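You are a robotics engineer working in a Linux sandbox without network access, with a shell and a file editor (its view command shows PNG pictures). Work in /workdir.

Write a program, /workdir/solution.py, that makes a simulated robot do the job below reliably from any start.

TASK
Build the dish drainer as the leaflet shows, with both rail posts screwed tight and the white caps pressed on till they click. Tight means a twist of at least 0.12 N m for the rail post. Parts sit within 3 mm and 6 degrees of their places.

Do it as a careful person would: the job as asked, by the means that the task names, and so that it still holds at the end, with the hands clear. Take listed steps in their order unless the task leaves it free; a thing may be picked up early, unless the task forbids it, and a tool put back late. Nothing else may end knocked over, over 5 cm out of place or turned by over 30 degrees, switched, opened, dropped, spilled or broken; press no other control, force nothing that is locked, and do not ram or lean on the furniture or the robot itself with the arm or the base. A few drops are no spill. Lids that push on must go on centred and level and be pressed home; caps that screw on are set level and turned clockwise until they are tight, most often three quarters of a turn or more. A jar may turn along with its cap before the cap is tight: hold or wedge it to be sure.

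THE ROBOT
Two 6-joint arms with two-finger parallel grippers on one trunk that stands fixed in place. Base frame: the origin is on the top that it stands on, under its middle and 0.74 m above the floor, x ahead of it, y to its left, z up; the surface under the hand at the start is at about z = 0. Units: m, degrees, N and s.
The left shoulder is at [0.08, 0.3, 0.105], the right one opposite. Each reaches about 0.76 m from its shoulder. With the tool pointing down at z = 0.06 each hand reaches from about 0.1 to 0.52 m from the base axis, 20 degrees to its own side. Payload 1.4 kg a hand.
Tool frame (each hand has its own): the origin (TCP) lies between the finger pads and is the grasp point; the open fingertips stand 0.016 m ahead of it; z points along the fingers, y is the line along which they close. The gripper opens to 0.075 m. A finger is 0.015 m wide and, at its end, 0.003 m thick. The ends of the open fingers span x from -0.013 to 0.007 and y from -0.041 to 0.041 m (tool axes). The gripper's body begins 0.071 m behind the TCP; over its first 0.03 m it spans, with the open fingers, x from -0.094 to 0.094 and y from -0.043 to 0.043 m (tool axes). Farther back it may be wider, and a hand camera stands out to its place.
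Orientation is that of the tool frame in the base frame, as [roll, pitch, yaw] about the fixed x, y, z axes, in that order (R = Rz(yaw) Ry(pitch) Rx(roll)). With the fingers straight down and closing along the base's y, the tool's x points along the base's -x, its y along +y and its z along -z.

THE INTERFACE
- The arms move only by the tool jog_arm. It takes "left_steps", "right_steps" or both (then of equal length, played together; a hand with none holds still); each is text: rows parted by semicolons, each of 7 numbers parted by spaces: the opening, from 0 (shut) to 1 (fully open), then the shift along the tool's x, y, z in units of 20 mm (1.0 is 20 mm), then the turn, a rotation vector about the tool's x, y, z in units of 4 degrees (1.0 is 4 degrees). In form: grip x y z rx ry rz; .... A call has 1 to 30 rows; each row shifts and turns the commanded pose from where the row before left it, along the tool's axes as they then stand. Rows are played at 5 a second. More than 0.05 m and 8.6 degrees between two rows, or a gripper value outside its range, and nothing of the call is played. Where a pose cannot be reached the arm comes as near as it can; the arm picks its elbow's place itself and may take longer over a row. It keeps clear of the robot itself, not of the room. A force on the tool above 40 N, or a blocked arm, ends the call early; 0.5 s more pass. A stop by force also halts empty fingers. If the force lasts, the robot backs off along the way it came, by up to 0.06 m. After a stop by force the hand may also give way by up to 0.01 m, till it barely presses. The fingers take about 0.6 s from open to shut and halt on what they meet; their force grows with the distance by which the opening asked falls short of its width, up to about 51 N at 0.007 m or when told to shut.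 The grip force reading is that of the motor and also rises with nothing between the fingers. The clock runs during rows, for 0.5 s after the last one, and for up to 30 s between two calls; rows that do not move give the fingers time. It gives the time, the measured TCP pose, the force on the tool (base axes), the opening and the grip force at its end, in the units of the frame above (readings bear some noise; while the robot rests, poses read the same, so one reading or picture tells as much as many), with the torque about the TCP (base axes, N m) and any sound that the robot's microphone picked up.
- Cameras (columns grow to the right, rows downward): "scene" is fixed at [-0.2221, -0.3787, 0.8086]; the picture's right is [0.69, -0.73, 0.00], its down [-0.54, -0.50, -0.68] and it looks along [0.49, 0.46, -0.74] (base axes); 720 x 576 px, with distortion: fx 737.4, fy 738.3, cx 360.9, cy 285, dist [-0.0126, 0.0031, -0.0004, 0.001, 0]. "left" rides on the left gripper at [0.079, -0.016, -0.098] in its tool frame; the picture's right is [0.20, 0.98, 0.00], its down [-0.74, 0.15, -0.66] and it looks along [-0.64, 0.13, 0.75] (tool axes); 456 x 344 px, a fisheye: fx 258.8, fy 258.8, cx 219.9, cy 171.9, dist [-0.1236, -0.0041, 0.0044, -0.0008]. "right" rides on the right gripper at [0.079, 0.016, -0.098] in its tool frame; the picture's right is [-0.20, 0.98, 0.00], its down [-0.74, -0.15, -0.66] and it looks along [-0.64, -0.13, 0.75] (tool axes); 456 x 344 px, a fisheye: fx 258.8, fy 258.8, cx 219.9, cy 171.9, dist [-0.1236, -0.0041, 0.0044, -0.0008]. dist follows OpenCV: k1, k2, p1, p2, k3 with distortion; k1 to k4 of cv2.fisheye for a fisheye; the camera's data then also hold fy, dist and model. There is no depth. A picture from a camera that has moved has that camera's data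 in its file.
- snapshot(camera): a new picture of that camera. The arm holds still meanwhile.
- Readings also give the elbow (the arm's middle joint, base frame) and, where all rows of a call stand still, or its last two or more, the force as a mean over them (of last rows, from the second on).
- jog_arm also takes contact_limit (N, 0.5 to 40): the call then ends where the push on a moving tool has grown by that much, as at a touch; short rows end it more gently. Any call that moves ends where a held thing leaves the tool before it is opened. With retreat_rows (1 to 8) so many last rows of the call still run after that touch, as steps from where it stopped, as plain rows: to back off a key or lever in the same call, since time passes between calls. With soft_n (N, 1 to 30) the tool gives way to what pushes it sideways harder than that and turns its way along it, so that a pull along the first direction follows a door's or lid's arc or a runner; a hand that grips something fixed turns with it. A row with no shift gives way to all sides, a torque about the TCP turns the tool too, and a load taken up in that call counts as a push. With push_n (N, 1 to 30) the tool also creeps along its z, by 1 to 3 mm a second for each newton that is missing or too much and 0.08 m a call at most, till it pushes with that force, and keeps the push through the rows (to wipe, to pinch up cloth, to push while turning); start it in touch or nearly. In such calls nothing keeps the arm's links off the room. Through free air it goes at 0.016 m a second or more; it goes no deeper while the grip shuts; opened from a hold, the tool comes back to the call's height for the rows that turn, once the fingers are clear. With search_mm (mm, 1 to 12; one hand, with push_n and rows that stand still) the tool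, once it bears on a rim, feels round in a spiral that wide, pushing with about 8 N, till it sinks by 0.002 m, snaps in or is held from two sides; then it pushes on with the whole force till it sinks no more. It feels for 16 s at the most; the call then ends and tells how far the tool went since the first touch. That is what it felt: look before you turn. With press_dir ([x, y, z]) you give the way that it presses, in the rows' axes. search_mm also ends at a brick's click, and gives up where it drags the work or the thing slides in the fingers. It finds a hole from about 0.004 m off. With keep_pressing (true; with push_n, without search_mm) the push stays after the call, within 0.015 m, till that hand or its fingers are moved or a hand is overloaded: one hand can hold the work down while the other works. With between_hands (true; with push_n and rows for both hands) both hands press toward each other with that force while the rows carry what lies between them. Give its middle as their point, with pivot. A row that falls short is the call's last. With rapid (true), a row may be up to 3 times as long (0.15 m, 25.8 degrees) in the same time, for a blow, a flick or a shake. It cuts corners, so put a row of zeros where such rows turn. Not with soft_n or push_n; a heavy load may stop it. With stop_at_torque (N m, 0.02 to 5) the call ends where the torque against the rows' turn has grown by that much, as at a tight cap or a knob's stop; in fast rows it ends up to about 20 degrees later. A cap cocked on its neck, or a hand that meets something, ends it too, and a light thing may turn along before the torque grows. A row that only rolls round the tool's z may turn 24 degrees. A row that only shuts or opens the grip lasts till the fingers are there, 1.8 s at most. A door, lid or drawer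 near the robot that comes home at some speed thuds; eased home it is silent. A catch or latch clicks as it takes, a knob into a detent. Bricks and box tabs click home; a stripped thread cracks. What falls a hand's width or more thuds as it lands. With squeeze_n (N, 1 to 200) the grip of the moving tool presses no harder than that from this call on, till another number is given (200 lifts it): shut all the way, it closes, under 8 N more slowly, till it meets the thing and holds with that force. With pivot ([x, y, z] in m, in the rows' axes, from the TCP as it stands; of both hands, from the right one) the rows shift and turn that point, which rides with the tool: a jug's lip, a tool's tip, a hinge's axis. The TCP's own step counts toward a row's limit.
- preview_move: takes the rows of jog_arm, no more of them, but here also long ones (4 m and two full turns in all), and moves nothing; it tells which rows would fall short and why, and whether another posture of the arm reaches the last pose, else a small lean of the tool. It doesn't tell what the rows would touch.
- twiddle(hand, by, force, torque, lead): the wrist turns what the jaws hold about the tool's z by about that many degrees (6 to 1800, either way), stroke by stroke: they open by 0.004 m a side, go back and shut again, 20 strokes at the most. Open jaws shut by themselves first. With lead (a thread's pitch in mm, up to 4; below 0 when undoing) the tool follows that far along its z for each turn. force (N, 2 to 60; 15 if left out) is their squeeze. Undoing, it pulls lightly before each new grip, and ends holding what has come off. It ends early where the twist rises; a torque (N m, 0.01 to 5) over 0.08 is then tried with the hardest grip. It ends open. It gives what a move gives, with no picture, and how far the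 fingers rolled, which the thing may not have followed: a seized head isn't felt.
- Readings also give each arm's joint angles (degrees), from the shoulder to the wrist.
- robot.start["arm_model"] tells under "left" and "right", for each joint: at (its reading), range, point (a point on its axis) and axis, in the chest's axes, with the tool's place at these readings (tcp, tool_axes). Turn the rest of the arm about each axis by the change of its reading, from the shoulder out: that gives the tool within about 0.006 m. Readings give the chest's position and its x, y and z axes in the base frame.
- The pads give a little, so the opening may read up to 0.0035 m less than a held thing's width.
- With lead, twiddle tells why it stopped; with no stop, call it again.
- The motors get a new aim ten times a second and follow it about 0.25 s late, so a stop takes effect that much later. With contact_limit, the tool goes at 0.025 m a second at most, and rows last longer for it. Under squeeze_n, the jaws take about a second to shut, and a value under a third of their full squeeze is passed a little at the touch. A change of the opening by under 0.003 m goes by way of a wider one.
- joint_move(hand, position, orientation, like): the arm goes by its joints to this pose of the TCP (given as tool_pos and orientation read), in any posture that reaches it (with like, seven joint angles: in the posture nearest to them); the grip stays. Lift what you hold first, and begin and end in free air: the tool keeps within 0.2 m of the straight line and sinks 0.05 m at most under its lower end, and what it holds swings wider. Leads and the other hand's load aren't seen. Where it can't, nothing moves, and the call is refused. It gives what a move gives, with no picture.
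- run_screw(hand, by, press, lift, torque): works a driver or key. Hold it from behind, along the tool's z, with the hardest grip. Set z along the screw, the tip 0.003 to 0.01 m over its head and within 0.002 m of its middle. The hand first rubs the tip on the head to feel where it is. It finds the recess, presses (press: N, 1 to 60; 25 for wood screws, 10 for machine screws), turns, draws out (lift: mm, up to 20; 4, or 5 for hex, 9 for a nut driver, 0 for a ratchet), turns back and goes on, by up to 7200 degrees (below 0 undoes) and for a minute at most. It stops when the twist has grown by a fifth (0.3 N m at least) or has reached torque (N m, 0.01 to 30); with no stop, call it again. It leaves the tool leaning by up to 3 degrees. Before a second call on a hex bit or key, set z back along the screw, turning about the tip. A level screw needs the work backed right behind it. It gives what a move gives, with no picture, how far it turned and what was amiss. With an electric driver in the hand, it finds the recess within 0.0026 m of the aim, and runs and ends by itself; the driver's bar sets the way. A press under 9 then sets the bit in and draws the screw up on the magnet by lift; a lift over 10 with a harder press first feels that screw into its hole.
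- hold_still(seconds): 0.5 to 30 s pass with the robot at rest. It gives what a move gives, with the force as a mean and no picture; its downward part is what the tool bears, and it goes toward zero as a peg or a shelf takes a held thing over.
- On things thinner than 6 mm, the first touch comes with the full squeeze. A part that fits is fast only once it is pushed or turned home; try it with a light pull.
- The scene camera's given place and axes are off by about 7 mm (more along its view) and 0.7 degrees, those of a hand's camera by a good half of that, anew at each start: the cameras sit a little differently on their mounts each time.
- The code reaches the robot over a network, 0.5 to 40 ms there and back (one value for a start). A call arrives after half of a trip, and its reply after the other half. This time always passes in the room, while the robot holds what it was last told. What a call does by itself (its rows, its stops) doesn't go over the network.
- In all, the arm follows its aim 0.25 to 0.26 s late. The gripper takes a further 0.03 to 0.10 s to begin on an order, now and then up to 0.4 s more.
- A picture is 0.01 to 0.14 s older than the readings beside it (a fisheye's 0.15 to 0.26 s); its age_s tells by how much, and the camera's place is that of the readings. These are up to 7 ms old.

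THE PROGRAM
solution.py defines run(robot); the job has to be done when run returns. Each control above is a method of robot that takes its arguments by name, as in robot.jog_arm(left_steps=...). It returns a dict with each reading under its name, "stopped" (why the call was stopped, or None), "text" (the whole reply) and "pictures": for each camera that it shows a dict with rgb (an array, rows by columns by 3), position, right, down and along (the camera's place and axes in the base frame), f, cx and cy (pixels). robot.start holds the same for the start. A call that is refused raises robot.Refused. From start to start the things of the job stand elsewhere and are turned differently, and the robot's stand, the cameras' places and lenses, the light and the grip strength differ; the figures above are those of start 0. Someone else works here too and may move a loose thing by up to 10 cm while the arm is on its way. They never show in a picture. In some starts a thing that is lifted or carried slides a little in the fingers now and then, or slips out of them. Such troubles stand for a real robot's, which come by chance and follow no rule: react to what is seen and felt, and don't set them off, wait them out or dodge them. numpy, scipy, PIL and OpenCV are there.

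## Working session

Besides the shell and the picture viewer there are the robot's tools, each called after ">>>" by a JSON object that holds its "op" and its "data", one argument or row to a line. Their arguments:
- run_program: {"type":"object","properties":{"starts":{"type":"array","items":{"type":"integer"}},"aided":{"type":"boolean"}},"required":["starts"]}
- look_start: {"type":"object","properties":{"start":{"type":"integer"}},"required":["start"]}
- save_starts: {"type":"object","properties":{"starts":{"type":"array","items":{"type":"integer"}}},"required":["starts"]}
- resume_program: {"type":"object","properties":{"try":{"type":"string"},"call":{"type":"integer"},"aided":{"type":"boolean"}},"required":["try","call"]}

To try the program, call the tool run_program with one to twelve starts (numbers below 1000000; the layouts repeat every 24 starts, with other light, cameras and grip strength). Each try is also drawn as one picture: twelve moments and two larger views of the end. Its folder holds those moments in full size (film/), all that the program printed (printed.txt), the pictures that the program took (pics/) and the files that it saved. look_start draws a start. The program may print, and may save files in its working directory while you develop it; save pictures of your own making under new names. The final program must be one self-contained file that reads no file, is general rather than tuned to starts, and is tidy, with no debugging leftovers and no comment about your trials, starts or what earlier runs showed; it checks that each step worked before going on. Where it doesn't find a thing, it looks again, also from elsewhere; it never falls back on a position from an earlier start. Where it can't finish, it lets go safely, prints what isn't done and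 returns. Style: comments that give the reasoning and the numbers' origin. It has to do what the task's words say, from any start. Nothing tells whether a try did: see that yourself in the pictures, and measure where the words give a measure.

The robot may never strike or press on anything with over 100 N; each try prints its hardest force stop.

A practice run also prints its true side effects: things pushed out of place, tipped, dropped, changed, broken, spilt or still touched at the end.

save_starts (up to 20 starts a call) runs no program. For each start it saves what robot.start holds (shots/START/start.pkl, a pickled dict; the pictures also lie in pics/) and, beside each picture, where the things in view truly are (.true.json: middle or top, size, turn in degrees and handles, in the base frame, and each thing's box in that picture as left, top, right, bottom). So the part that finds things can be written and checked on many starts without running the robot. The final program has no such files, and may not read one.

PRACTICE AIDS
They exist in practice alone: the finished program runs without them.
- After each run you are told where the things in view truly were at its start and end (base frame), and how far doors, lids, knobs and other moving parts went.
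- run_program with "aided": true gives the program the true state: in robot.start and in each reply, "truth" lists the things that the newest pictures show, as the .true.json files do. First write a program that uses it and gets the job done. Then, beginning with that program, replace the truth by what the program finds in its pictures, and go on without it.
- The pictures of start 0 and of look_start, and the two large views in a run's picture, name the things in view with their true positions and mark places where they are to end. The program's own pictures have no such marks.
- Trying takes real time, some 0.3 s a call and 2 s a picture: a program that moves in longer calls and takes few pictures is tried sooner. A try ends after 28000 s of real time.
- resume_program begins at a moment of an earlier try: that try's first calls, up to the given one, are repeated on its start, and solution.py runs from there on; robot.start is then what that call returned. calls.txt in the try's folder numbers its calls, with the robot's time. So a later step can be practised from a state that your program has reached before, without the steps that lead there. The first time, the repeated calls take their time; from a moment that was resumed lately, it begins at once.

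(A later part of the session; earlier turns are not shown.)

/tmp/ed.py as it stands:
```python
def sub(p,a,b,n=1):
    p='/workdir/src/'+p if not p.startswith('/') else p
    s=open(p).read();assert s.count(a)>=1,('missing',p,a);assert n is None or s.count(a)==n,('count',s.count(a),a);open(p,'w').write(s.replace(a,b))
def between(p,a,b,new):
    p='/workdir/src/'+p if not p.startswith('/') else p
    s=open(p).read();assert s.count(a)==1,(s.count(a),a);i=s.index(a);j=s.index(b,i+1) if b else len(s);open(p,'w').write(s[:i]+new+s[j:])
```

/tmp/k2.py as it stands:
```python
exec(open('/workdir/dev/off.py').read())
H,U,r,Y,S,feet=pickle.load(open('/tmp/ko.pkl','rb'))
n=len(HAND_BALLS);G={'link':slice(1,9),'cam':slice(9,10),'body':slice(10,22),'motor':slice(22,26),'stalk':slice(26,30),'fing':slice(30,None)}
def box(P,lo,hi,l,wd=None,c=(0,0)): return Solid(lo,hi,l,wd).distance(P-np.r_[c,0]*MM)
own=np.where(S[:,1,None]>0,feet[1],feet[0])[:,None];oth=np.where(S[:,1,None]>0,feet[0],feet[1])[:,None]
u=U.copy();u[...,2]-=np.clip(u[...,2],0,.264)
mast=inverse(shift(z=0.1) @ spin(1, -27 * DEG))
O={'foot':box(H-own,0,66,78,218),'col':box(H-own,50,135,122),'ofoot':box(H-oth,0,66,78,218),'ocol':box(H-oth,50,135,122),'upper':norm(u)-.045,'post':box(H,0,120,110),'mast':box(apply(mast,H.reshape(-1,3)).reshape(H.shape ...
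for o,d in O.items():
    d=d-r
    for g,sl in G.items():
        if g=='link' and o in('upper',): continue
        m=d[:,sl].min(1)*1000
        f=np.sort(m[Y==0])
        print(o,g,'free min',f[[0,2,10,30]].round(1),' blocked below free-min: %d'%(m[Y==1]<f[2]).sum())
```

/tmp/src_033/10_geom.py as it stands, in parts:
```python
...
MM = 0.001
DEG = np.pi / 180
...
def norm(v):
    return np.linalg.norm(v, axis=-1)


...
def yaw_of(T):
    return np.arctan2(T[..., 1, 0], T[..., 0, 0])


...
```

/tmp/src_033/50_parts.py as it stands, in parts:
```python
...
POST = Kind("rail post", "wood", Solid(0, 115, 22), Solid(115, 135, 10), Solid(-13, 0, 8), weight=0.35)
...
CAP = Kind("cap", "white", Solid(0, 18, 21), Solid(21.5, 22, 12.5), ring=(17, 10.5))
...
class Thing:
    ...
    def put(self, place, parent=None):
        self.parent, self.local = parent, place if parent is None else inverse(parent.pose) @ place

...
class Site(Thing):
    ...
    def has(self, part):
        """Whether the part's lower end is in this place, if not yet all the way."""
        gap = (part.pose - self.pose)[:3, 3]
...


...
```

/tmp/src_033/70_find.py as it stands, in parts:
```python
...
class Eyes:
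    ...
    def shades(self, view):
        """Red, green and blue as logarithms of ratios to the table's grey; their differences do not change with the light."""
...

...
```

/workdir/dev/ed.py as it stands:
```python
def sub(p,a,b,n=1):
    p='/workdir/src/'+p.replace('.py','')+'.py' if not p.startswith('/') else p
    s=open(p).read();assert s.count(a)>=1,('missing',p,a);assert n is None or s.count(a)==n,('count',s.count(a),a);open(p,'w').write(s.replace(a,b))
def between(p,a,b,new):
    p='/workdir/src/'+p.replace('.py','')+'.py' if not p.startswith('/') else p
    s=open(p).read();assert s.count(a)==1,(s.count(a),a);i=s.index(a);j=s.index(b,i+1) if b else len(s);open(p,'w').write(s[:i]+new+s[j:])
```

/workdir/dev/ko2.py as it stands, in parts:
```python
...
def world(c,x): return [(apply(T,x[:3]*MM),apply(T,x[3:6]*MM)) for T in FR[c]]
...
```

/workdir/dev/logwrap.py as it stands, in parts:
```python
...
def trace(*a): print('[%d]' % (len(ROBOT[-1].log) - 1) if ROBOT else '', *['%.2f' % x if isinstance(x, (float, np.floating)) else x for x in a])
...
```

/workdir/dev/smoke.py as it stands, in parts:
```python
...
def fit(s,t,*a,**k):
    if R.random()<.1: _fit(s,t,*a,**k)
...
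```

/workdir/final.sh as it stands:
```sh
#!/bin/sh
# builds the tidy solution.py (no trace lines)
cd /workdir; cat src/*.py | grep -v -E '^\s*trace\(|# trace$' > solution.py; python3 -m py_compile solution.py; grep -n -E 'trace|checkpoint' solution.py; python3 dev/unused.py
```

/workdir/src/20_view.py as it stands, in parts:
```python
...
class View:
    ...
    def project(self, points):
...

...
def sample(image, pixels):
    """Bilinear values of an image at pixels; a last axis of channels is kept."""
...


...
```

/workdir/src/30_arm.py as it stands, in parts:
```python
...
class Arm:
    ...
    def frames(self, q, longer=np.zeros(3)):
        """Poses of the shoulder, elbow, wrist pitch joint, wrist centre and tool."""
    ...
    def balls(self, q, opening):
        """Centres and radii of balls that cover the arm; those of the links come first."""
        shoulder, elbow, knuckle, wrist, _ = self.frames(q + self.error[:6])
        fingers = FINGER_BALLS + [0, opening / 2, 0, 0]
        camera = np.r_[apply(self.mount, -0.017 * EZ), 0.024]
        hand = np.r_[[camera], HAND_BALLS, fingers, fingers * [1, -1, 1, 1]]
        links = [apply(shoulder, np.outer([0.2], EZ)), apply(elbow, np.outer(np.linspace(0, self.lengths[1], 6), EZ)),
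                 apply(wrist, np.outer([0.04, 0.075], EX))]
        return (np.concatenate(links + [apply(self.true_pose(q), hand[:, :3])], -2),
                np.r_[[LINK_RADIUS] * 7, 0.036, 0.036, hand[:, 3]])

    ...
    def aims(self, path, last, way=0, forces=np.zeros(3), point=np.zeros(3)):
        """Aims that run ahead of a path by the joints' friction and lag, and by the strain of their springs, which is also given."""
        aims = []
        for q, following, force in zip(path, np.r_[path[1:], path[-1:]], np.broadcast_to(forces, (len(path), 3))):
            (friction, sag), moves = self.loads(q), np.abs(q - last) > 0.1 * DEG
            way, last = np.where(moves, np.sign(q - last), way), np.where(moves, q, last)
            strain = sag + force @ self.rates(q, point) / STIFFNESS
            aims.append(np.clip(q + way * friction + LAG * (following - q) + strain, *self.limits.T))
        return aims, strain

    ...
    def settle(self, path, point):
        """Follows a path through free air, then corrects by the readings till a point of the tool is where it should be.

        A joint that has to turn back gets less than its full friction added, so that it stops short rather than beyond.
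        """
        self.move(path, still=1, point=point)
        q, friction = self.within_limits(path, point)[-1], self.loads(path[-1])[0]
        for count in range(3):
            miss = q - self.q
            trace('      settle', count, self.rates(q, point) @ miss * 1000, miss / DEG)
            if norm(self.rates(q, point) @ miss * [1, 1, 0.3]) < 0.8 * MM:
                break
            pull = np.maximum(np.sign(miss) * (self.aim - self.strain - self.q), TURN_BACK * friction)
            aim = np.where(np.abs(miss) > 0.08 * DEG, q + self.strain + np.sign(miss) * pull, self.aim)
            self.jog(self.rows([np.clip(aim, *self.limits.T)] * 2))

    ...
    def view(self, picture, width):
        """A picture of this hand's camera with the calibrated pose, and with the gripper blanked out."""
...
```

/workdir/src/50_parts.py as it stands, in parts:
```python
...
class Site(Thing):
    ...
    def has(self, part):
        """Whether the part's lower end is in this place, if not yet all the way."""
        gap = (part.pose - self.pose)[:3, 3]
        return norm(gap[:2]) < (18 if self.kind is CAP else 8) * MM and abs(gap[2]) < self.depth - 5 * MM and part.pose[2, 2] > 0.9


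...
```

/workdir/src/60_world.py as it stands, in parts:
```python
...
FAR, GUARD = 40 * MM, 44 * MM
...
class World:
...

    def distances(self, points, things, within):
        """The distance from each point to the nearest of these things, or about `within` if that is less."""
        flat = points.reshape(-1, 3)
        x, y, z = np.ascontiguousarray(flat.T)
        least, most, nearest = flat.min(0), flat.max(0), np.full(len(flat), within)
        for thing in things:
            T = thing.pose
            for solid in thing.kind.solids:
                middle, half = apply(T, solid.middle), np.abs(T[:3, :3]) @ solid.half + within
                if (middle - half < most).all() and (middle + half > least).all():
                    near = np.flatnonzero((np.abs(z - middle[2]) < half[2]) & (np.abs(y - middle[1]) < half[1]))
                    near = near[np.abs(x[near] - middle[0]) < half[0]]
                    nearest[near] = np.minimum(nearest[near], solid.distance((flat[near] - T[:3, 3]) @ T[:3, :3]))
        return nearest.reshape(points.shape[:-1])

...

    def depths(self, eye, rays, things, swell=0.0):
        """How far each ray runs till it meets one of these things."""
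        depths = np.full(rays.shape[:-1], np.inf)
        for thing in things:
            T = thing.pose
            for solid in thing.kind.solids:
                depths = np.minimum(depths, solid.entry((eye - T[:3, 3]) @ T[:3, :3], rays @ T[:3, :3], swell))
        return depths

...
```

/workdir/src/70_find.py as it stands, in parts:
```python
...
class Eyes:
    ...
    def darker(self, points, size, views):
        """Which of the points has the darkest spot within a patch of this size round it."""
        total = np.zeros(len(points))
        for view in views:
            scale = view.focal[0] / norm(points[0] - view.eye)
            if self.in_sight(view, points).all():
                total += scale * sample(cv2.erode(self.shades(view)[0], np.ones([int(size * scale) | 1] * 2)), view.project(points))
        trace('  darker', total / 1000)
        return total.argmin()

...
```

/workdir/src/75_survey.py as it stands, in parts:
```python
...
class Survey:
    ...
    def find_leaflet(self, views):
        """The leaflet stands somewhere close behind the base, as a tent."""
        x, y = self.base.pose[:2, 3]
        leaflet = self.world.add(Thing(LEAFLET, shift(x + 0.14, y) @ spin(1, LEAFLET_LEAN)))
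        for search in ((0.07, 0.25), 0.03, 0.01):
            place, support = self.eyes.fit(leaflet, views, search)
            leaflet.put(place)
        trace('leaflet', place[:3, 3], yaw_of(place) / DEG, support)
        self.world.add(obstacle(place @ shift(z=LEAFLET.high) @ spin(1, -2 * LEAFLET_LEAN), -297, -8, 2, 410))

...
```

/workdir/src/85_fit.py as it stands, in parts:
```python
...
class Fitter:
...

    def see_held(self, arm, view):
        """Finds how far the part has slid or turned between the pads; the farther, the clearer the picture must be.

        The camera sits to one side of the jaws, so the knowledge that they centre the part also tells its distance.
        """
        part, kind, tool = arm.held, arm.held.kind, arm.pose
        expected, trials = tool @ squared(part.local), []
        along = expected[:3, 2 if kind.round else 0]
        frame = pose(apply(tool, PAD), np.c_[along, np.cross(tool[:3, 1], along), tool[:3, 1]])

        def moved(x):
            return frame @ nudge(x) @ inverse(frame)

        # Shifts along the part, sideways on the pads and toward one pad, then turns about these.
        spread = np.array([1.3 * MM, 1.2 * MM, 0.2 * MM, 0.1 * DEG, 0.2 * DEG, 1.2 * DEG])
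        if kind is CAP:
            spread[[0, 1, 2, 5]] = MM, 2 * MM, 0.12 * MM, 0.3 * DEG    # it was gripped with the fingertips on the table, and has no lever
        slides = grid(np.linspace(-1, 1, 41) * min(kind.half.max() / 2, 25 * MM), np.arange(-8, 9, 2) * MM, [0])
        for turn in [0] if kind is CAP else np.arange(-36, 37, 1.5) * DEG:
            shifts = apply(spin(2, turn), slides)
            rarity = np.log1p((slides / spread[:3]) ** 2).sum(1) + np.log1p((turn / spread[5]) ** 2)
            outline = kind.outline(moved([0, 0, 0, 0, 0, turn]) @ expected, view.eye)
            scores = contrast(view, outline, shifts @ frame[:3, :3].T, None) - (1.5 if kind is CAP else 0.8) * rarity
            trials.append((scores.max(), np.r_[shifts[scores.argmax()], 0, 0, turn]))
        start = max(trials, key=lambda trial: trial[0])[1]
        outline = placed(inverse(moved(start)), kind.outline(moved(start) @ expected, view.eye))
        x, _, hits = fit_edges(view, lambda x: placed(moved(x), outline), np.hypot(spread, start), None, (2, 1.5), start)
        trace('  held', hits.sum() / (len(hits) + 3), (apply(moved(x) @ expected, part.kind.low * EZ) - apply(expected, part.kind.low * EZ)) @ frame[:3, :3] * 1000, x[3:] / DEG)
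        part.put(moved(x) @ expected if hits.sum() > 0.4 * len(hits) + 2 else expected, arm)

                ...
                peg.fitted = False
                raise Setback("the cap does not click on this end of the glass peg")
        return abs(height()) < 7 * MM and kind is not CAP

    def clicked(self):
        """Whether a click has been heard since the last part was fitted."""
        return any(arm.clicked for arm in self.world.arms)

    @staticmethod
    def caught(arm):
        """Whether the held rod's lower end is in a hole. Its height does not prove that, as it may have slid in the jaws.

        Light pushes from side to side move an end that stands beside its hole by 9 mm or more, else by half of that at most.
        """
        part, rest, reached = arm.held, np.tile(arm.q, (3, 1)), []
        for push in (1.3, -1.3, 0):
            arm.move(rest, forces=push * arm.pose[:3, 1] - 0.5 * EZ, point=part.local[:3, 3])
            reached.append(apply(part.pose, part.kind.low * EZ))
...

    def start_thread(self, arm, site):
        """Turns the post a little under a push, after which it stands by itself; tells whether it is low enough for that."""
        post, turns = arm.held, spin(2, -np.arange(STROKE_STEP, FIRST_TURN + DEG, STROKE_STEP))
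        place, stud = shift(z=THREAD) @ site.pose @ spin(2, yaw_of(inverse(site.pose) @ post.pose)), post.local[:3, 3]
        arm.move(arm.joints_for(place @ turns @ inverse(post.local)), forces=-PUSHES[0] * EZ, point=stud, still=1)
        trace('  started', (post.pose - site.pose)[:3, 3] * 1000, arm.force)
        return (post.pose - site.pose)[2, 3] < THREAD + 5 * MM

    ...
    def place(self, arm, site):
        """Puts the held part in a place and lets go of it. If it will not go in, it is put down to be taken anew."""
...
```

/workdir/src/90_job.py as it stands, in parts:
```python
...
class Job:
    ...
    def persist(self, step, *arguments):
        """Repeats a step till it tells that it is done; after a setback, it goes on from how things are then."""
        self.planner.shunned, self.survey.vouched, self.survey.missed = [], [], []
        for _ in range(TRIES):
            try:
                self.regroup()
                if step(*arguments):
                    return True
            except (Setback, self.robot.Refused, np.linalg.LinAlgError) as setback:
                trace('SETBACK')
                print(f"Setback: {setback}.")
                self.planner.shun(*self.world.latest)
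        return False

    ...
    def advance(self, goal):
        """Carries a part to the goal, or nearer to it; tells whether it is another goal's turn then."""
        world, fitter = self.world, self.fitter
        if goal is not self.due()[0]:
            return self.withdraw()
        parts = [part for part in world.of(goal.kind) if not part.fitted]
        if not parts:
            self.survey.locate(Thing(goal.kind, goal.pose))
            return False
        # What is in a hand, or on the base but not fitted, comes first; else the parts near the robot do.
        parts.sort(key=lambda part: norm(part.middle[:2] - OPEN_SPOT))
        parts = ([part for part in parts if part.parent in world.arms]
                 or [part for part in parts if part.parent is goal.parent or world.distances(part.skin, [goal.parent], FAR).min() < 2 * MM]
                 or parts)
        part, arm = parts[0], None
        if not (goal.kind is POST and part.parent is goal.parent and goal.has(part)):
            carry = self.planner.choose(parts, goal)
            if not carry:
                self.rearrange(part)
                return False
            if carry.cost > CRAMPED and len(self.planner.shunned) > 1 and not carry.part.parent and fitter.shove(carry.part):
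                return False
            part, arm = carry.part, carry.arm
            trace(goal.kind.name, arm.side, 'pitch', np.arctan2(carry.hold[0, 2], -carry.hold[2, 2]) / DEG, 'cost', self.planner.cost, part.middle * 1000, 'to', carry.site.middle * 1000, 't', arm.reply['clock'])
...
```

```bash
cd /workdir; cat > /tmp/e.py <<'E'
exec(open('/workdir/dev/ed.py').read())
sub('30_arm','shoulder, elbow, knuckle, wrist, _ = self.frames(q + self.error[:6])','shoulder, elbow, _, wrist, _ = self.frames(q + self.error[:6])')
sub('30_arm','''        for count in range(3):
            miss = q - self.q
            trace('      settle', count, ''','''        for _ in range(3):
            miss = q - self.q
            trace('      settle', _, ''')
sub('30_arm','''"""Aims that run ahead of a path by the joints' friction and lag, and by the strain of their springs, which is also given."""''','''"""Aims that run ahead of a path by the joints' friction, lag and strain; and the strain at its end."""''')
sub('75_survey','''            place, support = self.eyes.fit(leaflet, views, search)
            leaflet.put(place)
        trace('leaflet', place[:3, 3], yaw_of(place) / DEG, support)''','''            place, _ = self.eyes.fit(leaflet, views, search)
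            leaflet.put(place)
        trace('leaflet', place[:3, 3], yaw_of(place) / DEG, _)''')
sub('60_world','''    def distances(self, points''','''    @staticmethod
    def distances(points''')
sub('60_world','''    def depths(self, eye''','''    @staticmethod
    def depths(eye''')
sub('85_fit','''    def see_held(self, arm''','''    @staticmethod
    def see_held(arm''')
sub('85_fit','''    def start_thread(self, arm''','''    @staticmethod
    def start_thread(arm''')
sub('50_parts','''        gap = (part.pose - self.pose)[:3, 3]
        return norm(gap[:2]) < (18 if self.kind is CAP else 8) * MM and abs''','''        gap, sway = (part.pose - self.pose)[:3, 3], (18 if self.kind is CAP else 8) * MM
        return norm(gap[:2]) < sway and abs''')
sub('70_find','''                total += scale * sample(cv2.erode(self.shades(view)[0], np.ones([int(size * scale) | 1] * 2)), view.project(points))''','''                darkest = cv2.erode(self.shades(view)[0], np.ones([int(size * scale) | 1] * 2))
                total += scale * sample(darkest, view.project(points))''')
sub('85_fit','''            spread[[0, 1, 2, 5]] = MM, 2 * MM, 0.12 * MM, 0.3 * DEG    # it was gripped with the fingertips on the table, and has no lever''','''            # It was gripped with the fingertips on the table, and has no lever.
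            spread[[0, 1, 2, 5]] = MM, 2 * MM, 0.12 * MM, 0.3 * DEG''')
sub('90_job','''        parts = ([part for part in parts if part.parent in world.arms]
                 or [part for part in parts if part.parent is goal.parent or world.distances(part.skin, [goal.parent], FAR).min() < 2 * MM]
                 or parts)
        part, arm = parts[0], None
        if not (goal.kind is POST and part.parent is goal.parent and goal.has(part)):''','''        on_base = [part for part in parts if part.parent is base or world.distances(part.skin, [base], FAR).min() < 2 * MM]
        parts = [part for part in parts if part.parent in world.arms] or on_base or parts
        part, arm = parts[0], None
        if not (goal.kind is POST and part.parent is base and goal.has(part)):''')
sub('90_job','''        world, fitter = self.world, self.fitter
        if goal is not''','''        world, fitter, base = self.world, self.fitter, goal.parent
        if goal is not''')
sub('90_job','''            except (Setback, self.robot.Refused, np.linalg.LinAlgError) as setback:
''','''            except (Setback, self.robot.Refused, ValueError) as setback:    # ValueError: a search or a fit came up empty
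                import traceback; isinstance(setback, ValueError) and traceback.print_exc(limit=-3)  # trace
''')
E
python3 /tmp/e.py; ./final.sh; ./build.sh dev/k2.py; (python3 dev/smoke.py 13 0.05 | tail -2) & (python3 dev/smoke.py 9 0.2 | tail -2); wait; rm -rf /tmp/src_042; cp -r src /tmp/src_042
```

```text
2384 lines; longest 129 0
Traceback (most recent call last):
  File "/workdir/dev/smoke.py", line 37, in <module>
    with contextlib.redirect_stdout(o): m=job.build();job.persist(job.withdraw)
                                          ~~~~~~~~~^^
  File "/workdir/src/90_job.py", line 115, in build
    if not self.persist(self.advance, goal):
           ~~~~~~~~~~~~^^^^^^^^^^^^^^^^^^^^
  File "/workdir/src/90_job.py", line 23, in persist
    if step(*arguments):
       ~~~~^^^^^^^^^^^^
  File "/workdir/src/90_job.py", line 73, in advance
    fitter.place(arm, carry.site)
    ~~~~~~~~~~~~^^^^^^^^^^^^^^^^^
  File "/workdir/src/85_fit.py", line 274, in place
    if not any(self.offer(arm, site, landing) and self.fasten(arm, site) for landing in LANDINGS):
           ~~~^^^^^^^^^^^^^^^^^^^^^^^^^^^^^^^^^^^^^^^^^^^^^^^^^^^^^^^^^^^^^^^^^^^^^^^^^^^^^^^^^^^
  File "/workdir/src/85_fit.py", line 274, in <genexpr>
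    if not any(self.offer(arm, site, landing) and self.fasten(arm, site) for landing in LANDINGS):
                                                  ~~~~~~~~~~~^^^^^^^^^^^
  File "/workdir/src/85_fit.py", line 265, in fasten
    home = self.start_thread(arm, site) if kind is POST and site.final else self.press(arm, site)
           ~~~~~~~~~~~~~~~~~^^^^^^^^^^^
  File "/workdir/dev/smoke.py", line 29, in <lambda>
    def mk(f): return lambda *a:(f(*a),not bad(2))[1]
                                 ~^^^^
TypeError: Fitter.start_thread() takes 2 positional arguments but 3 were given
Traceback (most recent call last):
  File "/workdir/dev/smoke.py", line 37, in <module>
    with contextlib.redirect_stdout(o): m=job.build();job.persist(job.withdraw)
                                          ~~~~~~~~~^^
  File "/workdir/src/90_job.py", line 115, in build
    if not self.persist(self.advance, goal):
           ~~~~~~~~~~~~^^^^^^^^^^^^^^^^^^^^
  File "/workdir/src/90_job.py", line 23, in persist
    if step(*arguments):
       ~~~~^^^^^^^^^^^^
  File "/workdir/src/90_job.py", line 73, in advance
    fitter.place(arm, carry.site)
    ~~~~~~~~~~~~^^^^^^^^^^^^^^^^^
  File "/workdir/src/85_fit.py", line 274, in place
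    if not any(self.offer(arm, site, landing) and self.fasten(arm, site) for landing in LANDINGS):
           ~~~^^^^^^^^^^^^^^^^^^^^^^^^^^^^^^^^^^^^^^^^^^^^^^^^^^^^^^^^^^^^^^^^^^^^^^^^^^^^^^^^^^^
  File "/workdir/src/85_fit.py", line 274, in <genexpr>
    if not any(self.offer(arm, site, landing) and self.fasten(arm, site) for landing in LANDINGS):
                                                  ~~~~~~~~~~~^^^^^^^^^^^
  File "/workdir/src/85_fit.py", line 265, in fasten
    home = self.start_thread(arm, site) if kind is POST and site.final else self.press(arm, site)
           ~~~~~~~~~~~~~~~~~^^^^^^^^^^^
  File "/workdir/dev/smoke.py", line 29, in <lambda>
    def mk(f): return lambda *a:(f(*a),not bad(2))[1]
                                 ~^^^^
TypeError: Fitter.start_thread() takes 2 positional arguments but 3 were given
```

```bash
cd /workdir; grep -n "see_held\|start_thread\|caught" dev/smoke.py
```

```text
14:_sh=Fitter.see_held
19:Fitter.see_held=sh;Survey.sight_base=lambda s,v:0 if bad(.3) else 1
27:_c=Fitter.caught;Fitter.caught=staticmethod(lambda arm:(_c(arm),not bad())[1])
28:for n in('offer','press','start_thread'):
```

```bash
cd /workdir; sed -i "s/^for n in('offer','press','start_thread'):/_st=Fitter.start_thread;Fitter.start_thread=lambda s,*a:_st(*a)\n&/; s/^_sh=Fitter.see_held/_sh0=Fitter.see_held;_sh=lambda s,*a:_sh0(*a)/" dev/smoke.py; (python3 dev/smoke.py 13 0.05 2>&1| tail -2) & (python3 dev/smoke.py 9 0.2 2>&1| tail -2); wait
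```

```text
[] 1338.9999999999977 712 30.2382173538208 Counter()
[] 1977.1999999999935 1078 39.1605064868927 Counter({'Setback: the base does not show where it was.': 3, 'Setback: the cutlery cup is not between the fingers.': 1, 'Setback: the plate peg does not go into its place.': 1, 'Setback: the cap has not clicked.': 1})
```

>>> {"op": "run_program", "data": {
  "starts": [140,164,61,53,56,60,94,72,49,65,63,67]
}}

```text
start 140: the program ran to its end; ended at 2245 s after 1021 calls; force stops 0; side effects: none; picture: runs/042_start140/film.png
truly, at the start (base frame, m): drainer base middle [0.302, 0.064, 0.014], turned -97.0 degrees; plate peg middle [0.267, 0.387, 0.054], turned -100.0 degrees; plate peg middle [0.311, 0.379, 0.054], turned -100.0 degrees; plate peg middle [0.355, 0.371, 0.054], turned -100.0 degrees; plate peg middle [0.4, 0.362, 0.054], turned -100.0 degrees; plate peg middle [0.444, 0.354, 0.054], turned -100.0 degrees; plate peg middle [0.257, 0.334, 0.054], turned -100.0 degrees; plate peg middle [0.301, 0.326, 0.054], turned -100.0 degrees; plate peg middle [0.346, 0.317, 0.054], turned -100.0 degrees; plate peg middle [0.39, 0.309, 0.054], turned -100.0 degrees; plate peg middle [0.434, 0.301, 0.054], turned -100.0 degrees; glass peg middle [-0.13, -0.231, 0.006], turned 104.0 degrees; glass peg middle [0.13, -0.148, 0.006], turned -87.0 degrees; glass peg middle [0.236, -0.127, 0.006], turned 60.0 degrees; cloth rail middle [0.158, 0.083, 0.008], turned -88.0 degrees; cutlery cup middle [0.049, -0.112, 0.05], turned -7.0 degrees
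truly, at the end (base frame, m): drainer base middle [0.298, 0.066, 0.014], turned -96.0 degrees; plate peg middle [0.267, 0.387, 0.054], turned -100.0 degrees; plate peg middle [0.311, 0.379, 0.054], turned -100.0 degrees; plate peg middle [0.355, 0.371, 0.054], turned -100.0 degrees; plate peg middle [0.4, 0.362, 0.054], turned -100.0 degrees; plate peg middle [0.444, 0.354, 0.054], turned -100.0 degrees; plate peg middle [0.257, 0.334, 0.054], turned -100.0 degrees; plate peg middle [0.301, 0.326, 0.054], turned -100.0 degrees; plate peg middle [0.346, 0.317, 0.054], turned -100.0 degrees; plate peg middle [0.39, 0.309, 0.054], turned -100.0 degrees; plate peg middle [0.434, 0.301, 0.054], turned -100.0 degrees; glass peg middle [-0.13, -0.231, 0.006], turned 104.0 degrees; glass peg middle [0.13, -0.148, 0.006], turned -87.0 degrees; glass peg middle [0.236, -0.127, 0.006], turned 60.0 degrees; cloth rail middle [0.158, 0.083, 0.008], turned -88.0 degrees; peg cap middle [0.415, -0.252, 0.011], turned 34.0 degrees

start 164: the program ran to its end; ended at 1584 s after 836 calls; force stops 0; side effects: none; picture: runs/042_start164/film.png
truly, at the start (base frame, m): drainer base middle [0.302, 0.064, 0.014], turned -97.0 degrees; plate peg middle [0.267, 0.387, 0.054], turned -100.0 degrees; plate peg middle [0.311, 0.379, 0.054], turned -100.0 degrees; plate peg middle [0.355, 0.371, 0.054], turned -100.0 degrees; plate peg middle [0.4, 0.362, 0.054], turned -100.0 degrees; plate peg middle [0.444, 0.354, 0.054], turned -100.0 degrees; plate peg middle [0.257, 0.334, 0.054], turned -100.0 degrees; plate peg middle [0.301, 0.326, 0.054], turned -100.0 degrees; plate peg middle [0.346, 0.317, 0.054], turned -100.0 degrees; plate peg middle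 [0.39, 0.309, 0.054], turned -100.0 degrees; plate peg middle [0.434, 0.301, 0.054], turned -100.0 degrees; glass peg middle [-0.13, -0.231, 0.006], turned 104.0 degrees; glass peg middle [0.13, -0.148, 0.006], turned -87.0 degrees; glass peg middle [0.236, -0.127, 0.006], turned 60.0 degrees; cloth rail middle [0.158, 0.083, 0.008], turned -88.0 degrees; cutlery cup middle [0.049, -0.112, 0.05], turned -7.0 degrees
truly, at the end (base frame, m): drainer base middle [0.294, 0.064, 0.014], turned -97.0 degrees; plate peg middle [0.327, 0.196, 0.058], turned -175.0 degrees; plate peg middle [0.236, 0.046, 0.058], turned 127.0 degrees; plate peg middle [0.247, 0.125, 0.058], turned 160.0 degrees; plate peg middle [0.252, 0.165, 0.058], turned 160.0 degrees; plate peg middle [0.257, 0.205, 0.058], turned -56.0 degrees; plate peg middle [0.306, 0.037, 0.058], turned -150.0 degrees; plate peg middle [0.311, 0.077, 0.058], turned -151.0 degrees; plate peg middle [0.316, 0.116, 0.058], turned -140.0 degrees; plate peg middle [0.322, 0.156, 0.058], turned -139.0 degrees; plate peg middle [0.241, 0.086, 0.058], turned -175.0 degrees; glass peg middle [0.226, 0.007, 0.078], turned -134.0 degrees; glass peg middle [0.218, -0.057, 0.078], turned -173.0 degrees; glass peg middle [0.301, -0.002, 0.078], turned -111.0 degrees; cloth rail middle [0.366, 0.089, 0.151], turned -98.0 degrees; cutlery cup middle [0.308, -0.062, 0.06], turned -34.0 degrees

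start 61: the program ran to its end; ended at 1517 s after 784 calls; force stops 0; side effects: none; picture: runs/042_start61/film.png
truly, at the start (base frame, m): drainer base middle [0.317, 0.069, 0.014], turned 90.0 degrees; plate peg middle [0.208, 0.341, 0.054], turned -90.0 degrees; plate peg middle [0.253, 0.341, 0.054], turned -90.0 degrees; plate peg middle [0.298, 0.341, 0.054], turned -90.0 degrees; plate peg middle [0.343, 0.342, 0.054], turned -90.0 degrees; plate peg middle [0.388, 0.342, 0.054], turned -90.0 degrees; plate peg middle [0.208, 0.287, 0.054], turned -90.0 degrees; plate peg middle [0.253, 0.287, 0.054], turned -90.0 degrees; plate peg middle [0.298, 0.287, 0.054], turned -90.0 degrees; plate peg middle [0.343, 0.288, 0.054], turned -90.0 degrees; plate peg middle [0.388, 0.288, 0.054], turned -90.0 degrees; glass peg middle [0.278, -0.169, 0.074], turned -96.0 degrees; glass peg middle [0.327, -0.174, 0.074], turned -96.0 degrees; glass peg middle [0.377, -0.179, 0.074], turned -96.0 degrees; cloth rail middle [0.076, 0.153, 0.008], turned 159.0 degrees; cutlery cup middle [0.146, -0.014, 0.05], turned 62.0 degrees
truly, at the end (base frame, m): drainer base middle [0.314, 0.068, 0.014], turned 90.0 degrees; plate peg middle [0.299, 0.093, 0.058], turned -24.0 degrees; plate peg middle [0.368, -0.067, 0.058], turned 143.0 degrees; plate peg middle [0.368, -0.027, 0.058], turned 168.0 degrees; plate peg middle [0.369, 0.053, 0.058], turned 167.0 degrees; plate peg middle [0.369, 0.093, 0.058], turned 180.0 degrees; plate peg middle [0.298, -0.066, 0.058], turned 84.0 degrees; plate peg middle [0.299, -0.026, 0.058], turned 96.0 degrees; plate peg middle [0.299, 0.014, 0.058], turned 36.0 degrees; plate peg middle [0.299, 0.054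, 0.058], turned 24.0 degrees; plate peg middle [0.368, 0.013, 0.058], turned 179.0 degrees; glass peg middle [0.375, 0.198, 0.078], turned -99.0 degrees; glass peg middle [0.375, 0.133, 0.078], turned -146.0 degrees; glass peg middle [0.299, 0.133, 0.078], turned 80.0 degrees; cloth rail middle [0.246, 0.033, 0.151], turned 89.0 degrees; cutlery cup middle [0.286, 0.191, 0.06], turned 154.0 degrees

start 53: the program ran to its end; ended at 1521 s after 819 calls; force stops 0; side effects: none; picture: runs/042_start53/film.png
truly, at the start (base frame, m): drainer base middle [0.381, 0.094, 0.014], turned -88.0 degrees; plate peg middle [0.287, 0.418, 0.054], turned -99.0 degrees; plate peg middle [0.332, 0.412, 0.054], turned -99.0 degrees; plate peg middle [0.376, 0.405, 0.054], turned -99.0 degrees; plate peg middle [0.421, 0.398, 0.054], turned -99.0 degrees; plate peg middle [0.465, 0.392, 0.054], turned -99.0 degrees; plate peg middle [0.279, 0.365, 0.054], turned -99.0 degrees; plate peg middle [0.324, 0.358, 0.054], turned -99.0 degrees; plate peg middle [0.368, 0.352, 0.054], turned -99.0 degrees; plate peg middle [0.413, 0.345, 0.054], turned -99.0 degrees; plate peg middle [0.457, 0.338, 0.054], turned -99.0 degrees; glass peg middle [0.275, -0.143, 0.074], turned -86.0 degrees; glass peg middle [0.325, -0.14, 0.074], turned -86.0 degrees; glass peg middle [0.375, -0.137, 0.074], turned -86.0 degrees; cloth rail middle [0.232, 0.147, 0.008], turned -82.0 degrees; cutlery cup middle [0.131, -0.02, 0.05], turned -81.0 degrees
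truly, at the end (base frame, m): drainer base middle [0.374, 0.094, 0.014], turned -87.0 degrees; plate peg middle [0.383, 0.23, 0.058], turned -166.0 degrees; plate peg middle [0.32, 0.067, 0.058], turned -178.0 degrees; plate peg middle [0.316, 0.146, 0.058], turned 171.0 degrees; plate peg middle [0.314, 0.186, 0.058], turned 171.0 degrees; plate peg middle [0.313, 0.227, 0.058], turned -10.0 degrees; plate peg middle [0.39, 0.07, 0.058], turned -141.0 degrees; plate peg middle [0.388, 0.11, 0.058], turned -142.0 degrees; plate peg middle [0.387, 0.15, 0.058], turned -142.0 degrees; plate peg middle [0.385, 0.19, 0.058], turned -141.0 degrees; plate peg middle [0.318, 0.107, 0.058], turned -166.0 degrees; glass peg middle [0.392, 0.03, 0.078], turned -100.0 degrees; cloth rail middle [0.44, 0.132, 0.151], turned -87.0 degrees; cutlery cup middle [0.409, -0.027, 0.06], turned -123.0 degrees; peg cap middle [0.392, 0.03, 0.144], turned 36.0 degrees; peg cap middle [0.317, 0.026, 0.144], turned 111.0 degrees

start 56: the program ran to its end; ended at 1428 s after 741 calls; force stops 0; side effects: none; picture: runs/042_start56/film.png
truly, at the start (base frame, m): drainer base middle [0.346, 0.171, 0.014], turned -91.0 degrees; plate peg middle [0.259, 0.492, 0.054], turned -70.0 degrees; plate peg middle [0.301, 0.507, 0.054], turned -70.0 degrees; plate peg middle [0.344, 0.522, 0.054], turned -70.0 degrees; plate peg middle [0.386, 0.537, 0.054], turned -70.0 degrees; plate peg middle [0.428, 0.552, 0.054], turned -70.0 degrees; plate peg middle [0.277, 0.441, 0.054], turned -70.0 degrees; plate peg middle [0.319, 0.456, 0.054], turned -70.0 degrees; plate peg middle [0.362, 0.471, 0.054], turned -70.0 degrees; plate peg middle [0.404, 0.486, 0.054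], turned -70.0 degrees; plate peg middle [0.446, 0.502, 0.054], turned -70.0 degrees; glass peg middle [0.355, -0.071, 0.074], turned -96.0 degrees; glass peg middle [0.405, -0.076, 0.074], turned -96.0 degrees; glass peg middle [0.455, -0.081, 0.074], turned -96.0 degrees; cloth rail middle [0.173, 0.373, 0.008], turned -92.0 degrees; cutlery cup middle [0.107, -0.076, 0.05], turned 165.0 degrees
truly, at the end (base frame, m): drainer base middle [0.339, 0.169, 0.014], turned -91.0 degrees; plate peg middle [0.355, 0.223, 0.058], turned -136.0 degrees; plate peg middle [0.356, 0.303, 0.058], turned -121.0 degrees; plate peg middle [0.284, 0.185, 0.058], turned 179.0 degrees; plate peg middle [0.286, 0.265, 0.058], turned 143.0 degrees; plate peg middle [0.286, 0.305, 0.058], turned 141.0 degrees; plate peg middle [0.354, 0.143, 0.058], turned -109.0 degrees; plate peg middle [0.355, 0.183, 0.058], turned -133.0 degrees; plate peg middle [0.356, 0.263, 0.058], turned -109.0 degrees; plate peg middle [0.283, 0.145, 0.058], turned -109.0 degrees; plate peg middle [0.285, 0.225, 0.058], turned 179.0 degrees; glass peg middle [0.353, 0.104, 0.078], turned -50.0 degrees; glass peg middle [0.278, 0.105, 0.078], turned -58.0 degrees; glass peg middle [0.277, 0.04, 0.078], turned -77.0 degrees; cloth rail middle [0.408, 0.203, 0.151], turned 89.0 degrees; cutlery cup middle [0.367, 0.046, 0.06], turned 120.0 degrees

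start 60: the program ran to its end; ended at 1520 s after 827 calls; force stops 1, the hardest at 40 N; side effects: none; picture: runs/042_start60/film.png
truly, at the start (base frame, m): drainer base middle [0.358, 0.082, 0.014], turned -91.0 degrees; plate peg middle [0.335, 0.427, 0.054], turned -98.0 degrees; plate peg middle [0.379, 0.421, 0.054], turned -98.0 degrees; plate peg middle [0.424, 0.415, 0.054], turned -98.0 degrees; plate peg middle [0.468, 0.409, 0.054], turned -98.0 degrees; plate peg middle [0.513, 0.403, 0.054], turned -98.0 degrees; plate peg middle [0.327, 0.374, 0.054], turned -98.0 degrees; plate peg middle [0.372, 0.368, 0.054], turned -98.0 degrees; plate peg middle [0.416, 0.362, 0.054], turned -98.0 degrees; plate peg middle [0.461, 0.355, 0.054], turned -98.0 degrees; plate peg middle [0.506, 0.349, 0.054], turned -98.0 degrees; glass peg middle [0.326, -0.157, 0.074], turned -89.0 degrees; glass peg middle [0.376, -0.157, 0.074], turned -89.0 degrees; glass peg middle [0.426, -0.156, 0.074], turned -89.0 degrees; cloth rail middle [0.202, 0.177, 0.008], turned 103.0 degrees; cutlery cup middle [0.115, -0.108, 0.05], turned -171.0 degrees
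truly, at the end (base frame, m): drainer base middle [0.348, 0.085, 0.014], turned -90.0 degrees; plate peg middle [0.362, 0.181, 0.058], turned 166.0 degrees; plate peg middle [0.293, 0.06, 0.058], turned -179.0 degrees; plate peg middle [0.292, 0.1, 0.058], turned 156.0 degrees; plate peg middle [0.363, 0.061, 0.058], turned -144.0 degrees; plate peg middle [0.362, 0.101, 0.058], turned -144.0 degrees; plate peg middle [0.362, 0.141, 0.058], turned -144.0 degrees; plate peg middle [0.362, 0.22, 0.058], turned -131.0 degrees; plate peg middle [0.292, 0.14, 0.058], turned -156.0 degrees; glass peg middle [0.363, 0.02, 0.078], turned -104.0 degrees; glass peg middle [0.288, 0.02, 0.078], turned -54.0 degrees; glass peg middle [0.288, -0.045, 0.078], turned -55.0 degrees; cloth rail middle [0.415, 0.121, 0.151], turned 90.0 degrees; cutlery cup middle [0.379, -0.038, 0.06], turned 169.0 degrees; peg cap middle [0.288, 0.02, 0.144], turned 100.0 degrees; peg cap middle [0.288, -0.045, 0.144], turned 38.0 degrees

start 94: the program ran to its end; ended at 1898 s after 957 calls; force stops 0; side effects: none; picture: runs/042_start94/film.png
truly, at the start (base frame, m): drainer base middle [0.373, 0.025, 0.014], turned 87.0 degrees; plate peg middle [0.185, 0.336, 0.054], turned -73.0 degrees; plate peg middle [0.228, 0.349, 0.054], turned -73.0 degrees; plate peg middle [0.271, 0.362, 0.054], turned -73.0 degrees; plate peg middle [0.314, 0.376, 0.054], turned -73.0 degrees; plate peg middle [0.357, 0.389, 0.054], turned -73.0 degrees; plate peg middle [0.2, 0.284, 0.054], turned -73.0 degrees; plate peg middle [0.243, 0.298, 0.054], turned -73.0 degrees; plate peg middle [0.286, 0.311, 0.054], turned -73.0 degrees; plate peg middle [0.329, 0.324, 0.054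], turned -73.0 degrees; plate peg middle [0.372, 0.337, 0.054], turned -73.0 degrees; glass peg middle [0.315, -0.191, 0.074], turned -102.0 degrees; glass peg middle [0.364, -0.201, 0.074], turned -102.0 degrees; glass peg middle [0.413, -0.212, 0.074], turned -102.0 degrees; cloth rail middle [0.239, 0.1, 0.008], turned -84.0 degrees; cutlery cup middle [0.143, -0.114, 0.05], turned 140.0 degrees
truly, at the end (base frame, m): drainer base middle [0.367, 0.023, 0.014], turned 85.0 degrees; plate peg middle [0.351, 0.009, 0.058], turned 18.0 degrees; plate peg middle [0.354, 0.049, 0.058], turned 19.0 degrees; plate peg middle [0.414, -0.076, 0.058], turned 151.0 degrees; plate peg middle [0.421, 0.004, 0.058], turned 115.0 degrees; plate peg middle [0.424, 0.044, 0.058], turned 101.0 degrees; plate peg middle [0.341, -0.11, 0.058], turned 103.0 degrees; plate peg middle [0.344, -0.07, 0.058], turned 91.0 degrees; plate peg middle [0.348, -0.03, 0.058], turned 79.0 degrees; plate peg middle [0.411, -0.115, 0.058], turned 164.0 degrees; plate peg middle [0.417, -0.035, 0.058], turned -173.0 degrees; glass peg middle [0.438, 0.148, 0.078], turned -150.0 degrees; glass peg middle [0.432, 0.083, 0.078], turned -150.0 degrees; glass peg middle [0.358, 0.089, 0.078], turned -62.0 degrees; cloth rail middle [0.297, -0.005, 0.151], turned -95.0 degrees; cutlery cup middle [0.346, 0.148, 0.06], turned -53.0 degrees

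start 72: the program ran to its end; ended at 1478 s after 783 calls; force stops 0; side effects: none; picture: runs/042_start72/film.png
truly, at the start (base frame, m): drainer base middle [0.385, 0.076, 0.014], turned -91.0 degrees; plate peg middle [0.253, 0.38, 0.054], turned -83.0 degrees; plate peg middle [0.298, 0.385, 0.054], turned -83.0 degrees; plate peg middle [0.343, 0.391, 0.054], turned -83.0 degrees; plate peg middle [0.387, 0.397, 0.054], turned -83.0 degrees; plate peg middle [0.432, 0.403, 0.054], turned -83.0 degrees; plate peg middle [0.26, 0.326, 0.054], turned -83.0 degrees; plate peg middle [0.305, 0.332, 0.054], turned -83.0 degrees; plate peg middle [0.349, 0.338, 0.054], turned -83.0 degrees; plate peg middle [0.394, 0.343, 0.054], turned -83.0 degrees; plate peg middle [0.439, 0.349, 0.054], turned -83.0 degrees; glass peg middle [0.34, -0.137, 0.074], turned -110.0 degrees; glass peg middle [0.387, -0.154, 0.074], turned -110.0 degrees; glass peg middle [0.434, -0.171, 0.074], turned -110.0 degrees; cloth rail middle [0.245, 0.108, 0.008], turned -92.0 degrees; cutlery cup middle [0.045, -0.093, 0.05], turned 99.0 degrees
truly, at the end (base frame, m): drainer base middle [0.38, 0.079, 0.014], turned -91.0 degrees; plate peg middle [0.396, 0.174, 0.058], turned -133.0 degrees; plate peg middle [0.396, 0.214, 0.058], turned -125.0 degrees; plate peg middle [0.325, 0.095, 0.058], turned -180.0 degrees; plate peg middle [0.326, 0.175, 0.058], turned 168.0 degrees; plate peg middle [0.326, 0.215, 0.058], turned 168.0 degrees; plate peg middle [0.394, 0.054, 0.058], turned -133.0 degrees; plate peg middle [0.395, 0.094, 0.058], turned -132.0 degrees; plate peg middle [0.395, 0.134, 0.058], turned -133.0 degrees; plate peg middle [0.324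, 0.055, 0.058], turned -132.0 degrees; plate peg middle [0.325, 0.135, 0.058], turned -168.0 degrees; glass peg middle [0.394, 0.014, 0.078], turned -78.0 degrees; glass peg middle [0.318, -0.05, 0.078], turned -58.0 degrees; glass peg middle [0.319, 0.015, 0.078], turned -80.0 degrees; cloth rail middle [0.448, 0.114, 0.151], turned -91.0 degrees; cutlery cup middle [0.408, -0.043, 0.06], turned 6.0 degrees

start 49: the program ran to its end; ended at 1411 s after 758 calls; force stops 0; side effects: none; picture: runs/042_start49/film.png
truly, at the start (base frame, m): drainer base middle [0.372, 0.199, 0.014], turned -85.0 degrees; plate peg middle [0.248, 0.473, 0.054], turned -89.0 degrees; plate peg middle [0.293, 0.474, 0.054], turned -89.0 degrees; plate peg middle [0.338, 0.475, 0.054], turned -89.0 degrees; plate peg middle [0.383, 0.476, 0.054], turned -89.0 degrees; plate peg middle [0.428, 0.477, 0.054], turned -89.0 degrees; plate peg middle [0.249, 0.419, 0.054], turned -89.0 degrees; plate peg middle [0.294, 0.42, 0.054], turned -89.0 degrees; plate peg middle [0.339, 0.421, 0.054], turned -89.0 degrees; plate peg middle [0.384, 0.422, 0.054], turned -89.0 degrees; plate peg middle [0.429, 0.423, 0.054], turned -89.0 degrees; glass peg middle [0.325, -0.023, 0.074], turned -88.0 degrees; glass peg middle [0.375, -0.021, 0.074], turned -88.0 degrees; glass peg middle [0.424, -0.019, 0.074], turned -88.0 degrees; cloth rail middle [0.202, 0.26, 0.008], turned -77.0 degrees; cutlery cup middle [0.206, -0.058, 0.05], turned -136.0 degrees
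truly, at the end (base frame, m): drainer base middle [0.368, 0.198, 0.014], turned -87.0 degrees; plate peg middle [0.376, 0.334, 0.058], turned -166.0 degrees; plate peg middle [0.314, 0.17, 0.058], turned -165.0 degrees; plate peg middle [0.31, 0.25, 0.058], turned 145.0 degrees; plate peg middle [0.308, 0.29, 0.058], turned 159.0 degrees; plate peg middle [0.306, 0.33, 0.058], turned 171.0 degrees; plate peg middle [0.384, 0.174, 0.058], turned -152.0 degrees; plate peg middle [0.382, 0.214, 0.058], turned -142.0 degrees; plate peg middle [0.38, 0.254, 0.058], turned -128.0 degrees; plate peg middle [0.378, 0.294, 0.058], turned -129.0 degrees; plate peg middle [0.312, 0.21, 0.058], turned -33.0 degrees; glass peg middle [0.387, 0.134, 0.078], turned -28.0 degrees; glass peg middle [0.315, 0.065, 0.078], turned -96.0 degrees; glass peg middle [0.312, 0.13, 0.078], turned -144.0 degrees; cloth rail middle [0.434, 0.237, 0.151], turned -87.0 degrees; cutlery cup middle [0.404, 0.078, 0.06], turned -159.0 degrees

start 65: the program ran to its end; ended at 1462 s after 786 calls; force stops 0; side effects: none; picture: runs/042_start65/film.png
truly, at the start (base frame, m): drainer base middle [0.355, 0.082, 0.014], turned -87.0 degrees; plate peg middle [0.194, 0.354, 0.054], turned -93.0 degrees; plate peg middle [0.239, 0.351, 0.054], turned -93.0 degrees; plate peg middle [0.284, 0.349, 0.054], turned -93.0 degrees; plate peg middle [0.329, 0.347, 0.054], turned -93.0 degrees; plate peg middle [0.373, 0.345, 0.054], turned -93.0 degrees; plate peg middle [0.191, 0.3, 0.054], turned -93.0 degrees; plate peg middle [0.236, 0.298, 0.054], turned -93.0 degrees; plate peg middle [0.281, 0.295, 0.054], turned -93.0 degrees; plate peg middle [0.326, 0.293,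 0.054], turned -93.0 degrees; plate peg middle [0.371, 0.291, 0.054], turned -93.0 degrees; glass peg middle [0.372, -0.164, 0.074], turned -81.0 degrees; glass peg middle [0.421, -0.157, 0.074], turned -81.0 degrees; glass peg middle [0.47, -0.149, 0.074], turned -81.0 degrees; cloth rail middle [0.176, 0.433, 0.008], turned -6.0 degrees; cutlery cup middle [0.058, -0.109, 0.05], turned 159.0 degrees
truly, at the end (base frame, m): drainer base middle [0.348, 0.085, 0.014], turned -85.0 degrees; plate peg middle [0.351, 0.221, 0.058], turned -151.0 degrees; plate peg middle [0.295, 0.056, 0.058], turned -115.0 degrees; plate peg middle [0.288, 0.136, 0.058], turned -175.0 degrees; plate peg middle [0.285, 0.175, 0.058], turned -175.0 degrees; plate peg middle [0.281, 0.215, 0.058], turned -176.0 degrees; plate peg middle [0.365, 0.062, 0.058], turned -140.0 degrees; plate peg middle [0.362, 0.101, 0.058], turned -150.0 degrees; plate peg middle [0.358, 0.142, 0.058], turned -141.0 degrees; plate peg middle [0.355, 0.181, 0.058], turned -127.0 degrees; plate peg middle [0.292, 0.096, 0.058], turned -152.0 degrees; glass peg middle [0.368, 0.022, 0.078], turned -95.0 degrees; glass peg middle [0.299, -0.049, 0.078], turned -52.0 degrees; glass peg middle [0.294, 0.016, 0.078], turned -49.0 degrees; cloth rail middle [0.412, 0.126, 0.151], turned 95.0 degrees; cutlery cup middle [0.388, -0.034, 0.06], turned 140.0 degrees

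start 63: the program ran to its end; ended at 1432 s after 778 calls; force stops 0; side effects: none; picture: runs/042_start63/film.png
truly, at the start (base frame, m): drainer base middle [0.371, 0.094, 0.014], turned -85.0 degrees; plate peg middle [0.164, 0.396, 0.054], turned -87.0 degrees; plate peg middle [0.209, 0.398, 0.054], turned -87.0 degrees; plate peg middle [0.254, 0.4, 0.054], turned -87.0 degrees; plate peg middle [0.299, 0.403, 0.054], turned -87.0 degrees; plate peg middle [0.344, 0.405, 0.054], turned -87.0 degrees; plate peg middle [0.167, 0.342, 0.054], turned -87.0 degrees; plate peg middle [0.212, 0.344, 0.054], turned -87.0 degrees; plate peg middle [0.257, 0.347, 0.054], turned -87.0 degrees; plate peg middle [0.302, 0.349, 0.054], turned -87.0 degrees; plate peg middle [0.347, 0.351, 0.054], turned -87.0 degrees; glass peg middle [0.323, -0.16, 0.074], turned -87.0 degrees; glass peg middle [0.373, -0.158, 0.074], turned -87.0 degrees; glass peg middle [0.423, -0.155, 0.074], turned -87.0 degrees; cloth rail middle [0.236, 0.093, 0.008], turned 89.0 degrees; cutlery cup middle [0.142, -0.089, 0.05], turned -112.0 degrees
truly, at the end (base frame, m): drainer base middle [0.367, 0.095, 0.014], turned -85.0 degrees; plate peg middle [0.314, 0.065, 0.058], turned 138.0 degrees; plate peg middle [0.311, 0.105, 0.058], turned 150.0 degrees; plate peg middle [0.308, 0.145, 0.058], turned 125.0 degrees; plate peg middle [0.304, 0.185, 0.058], turned 113.0 degrees; plate peg middle [0.301, 0.225, 0.058], turned 137.0 degrees; plate peg middle [0.384, 0.072, 0.058], turned 172.0 degrees; plate peg middle [0.381, 0.111, 0.058], turned -165.0 degrees; plate peg middle [0.378, 0.151, 0.058], turned -139.0 degrees; plate peg middle [0.374, 0.191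, 0.058], turned -139.0 degrees; plate peg middle [0.371, 0.231, 0.058], turned -127.0 degrees; glass peg middle [0.388, 0.032, 0.078], turned -97.0 degrees; glass peg middle [0.318, -0.039, 0.078], turned -52.0 degrees; glass peg middle [0.313, 0.025, 0.078], turned -53.0 degrees; cloth rail middle [0.432, 0.136, 0.151], turned 95.0 degrees; cutlery cup middle [0.408, -0.025, 0.06], turned -128.0 degrees

start 67: the program ran to its end; ended at 1444 s after 764 calls; force stops 0; side effects: none; picture: runs/042_start67/film.png
truly, at the start (base frame, m): drainer base middle [0.344, 0.115, 0.014], turned -85.0 degrees; plate peg middle [0.241, 0.374, 0.054], turned -81.0 degrees; plate peg middle [0.286, 0.381, 0.054], turned -81.0 degrees; plate peg middle [0.33, 0.388, 0.054], turned -81.0 degrees; plate peg middle [0.375, 0.395, 0.054], turned -81.0 degrees; plate peg middle [0.419, 0.401, 0.054], turned -81.0 degrees; plate peg middle [0.25, 0.321, 0.054], turned -81.0 degrees; plate peg middle [0.294, 0.327, 0.054], turned -81.0 degrees; plate peg middle [0.339, 0.334, 0.054], turned -81.0 degrees; plate peg middle [0.383, 0.341, 0.054], turned -81.0 degrees; plate peg middle [0.427, 0.348, 0.054], turned -81.0 degrees; glass peg middle [0.428, -0.133, 0.074], turned -127.0 degrees; glass peg middle [0.468, -0.162, 0.074], turned -127.0 degrees; cloth rail middle [0.207, 0.085, 0.008], turned -88.0 degrees; cutlery cup middle [0.193, -0.142, 0.05], turned -136.0 degrees; peg cap middle [0.242, -0.226, 0.011], turned 32.0 degrees
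truly, at the end (base frame, m): drainer base middle [0.338, 0.116, 0.014], turned -84.0 degrees; plate peg middle [0.344, 0.212, 0.058], turned -165.0 degrees; plate peg middle [0.34, 0.251, 0.058], turned -114.0 degrees; plate peg middle [0.282, 0.125, 0.058], turned -175.0 degrees; plate peg middle [0.274, 0.205, 0.058], turned 173.0 degrees; plate peg middle [0.27, 0.245, 0.058], turned 161.0 degrees; plate peg middle [0.356, 0.092, 0.058], turned -151.0 degrees; plate peg middle [0.352, 0.132, 0.058], turned -127.0 degrees; plate peg middle [0.348, 0.172, 0.058], turned -126.0 degrees; plate peg middle [0.286, 0.086, 0.058], turned -139.0 degrees; plate peg middle [0.278, 0.165, 0.058], turned -162.0 degrees; glass peg middle [0.36, 0.053, 0.078], turned -140.0 degrees; glass peg middle [0.291, -0.019, 0.078], turned -96.0 degrees; glass peg middle [0.285, 0.046, 0.078], turned -98.0 degrees; cloth rail middle [0.402, 0.157, 0.151], turned -85.0 degrees; cutlery cup middle [0.38, -0.003, 0.06], turned -124.0 degrees
```

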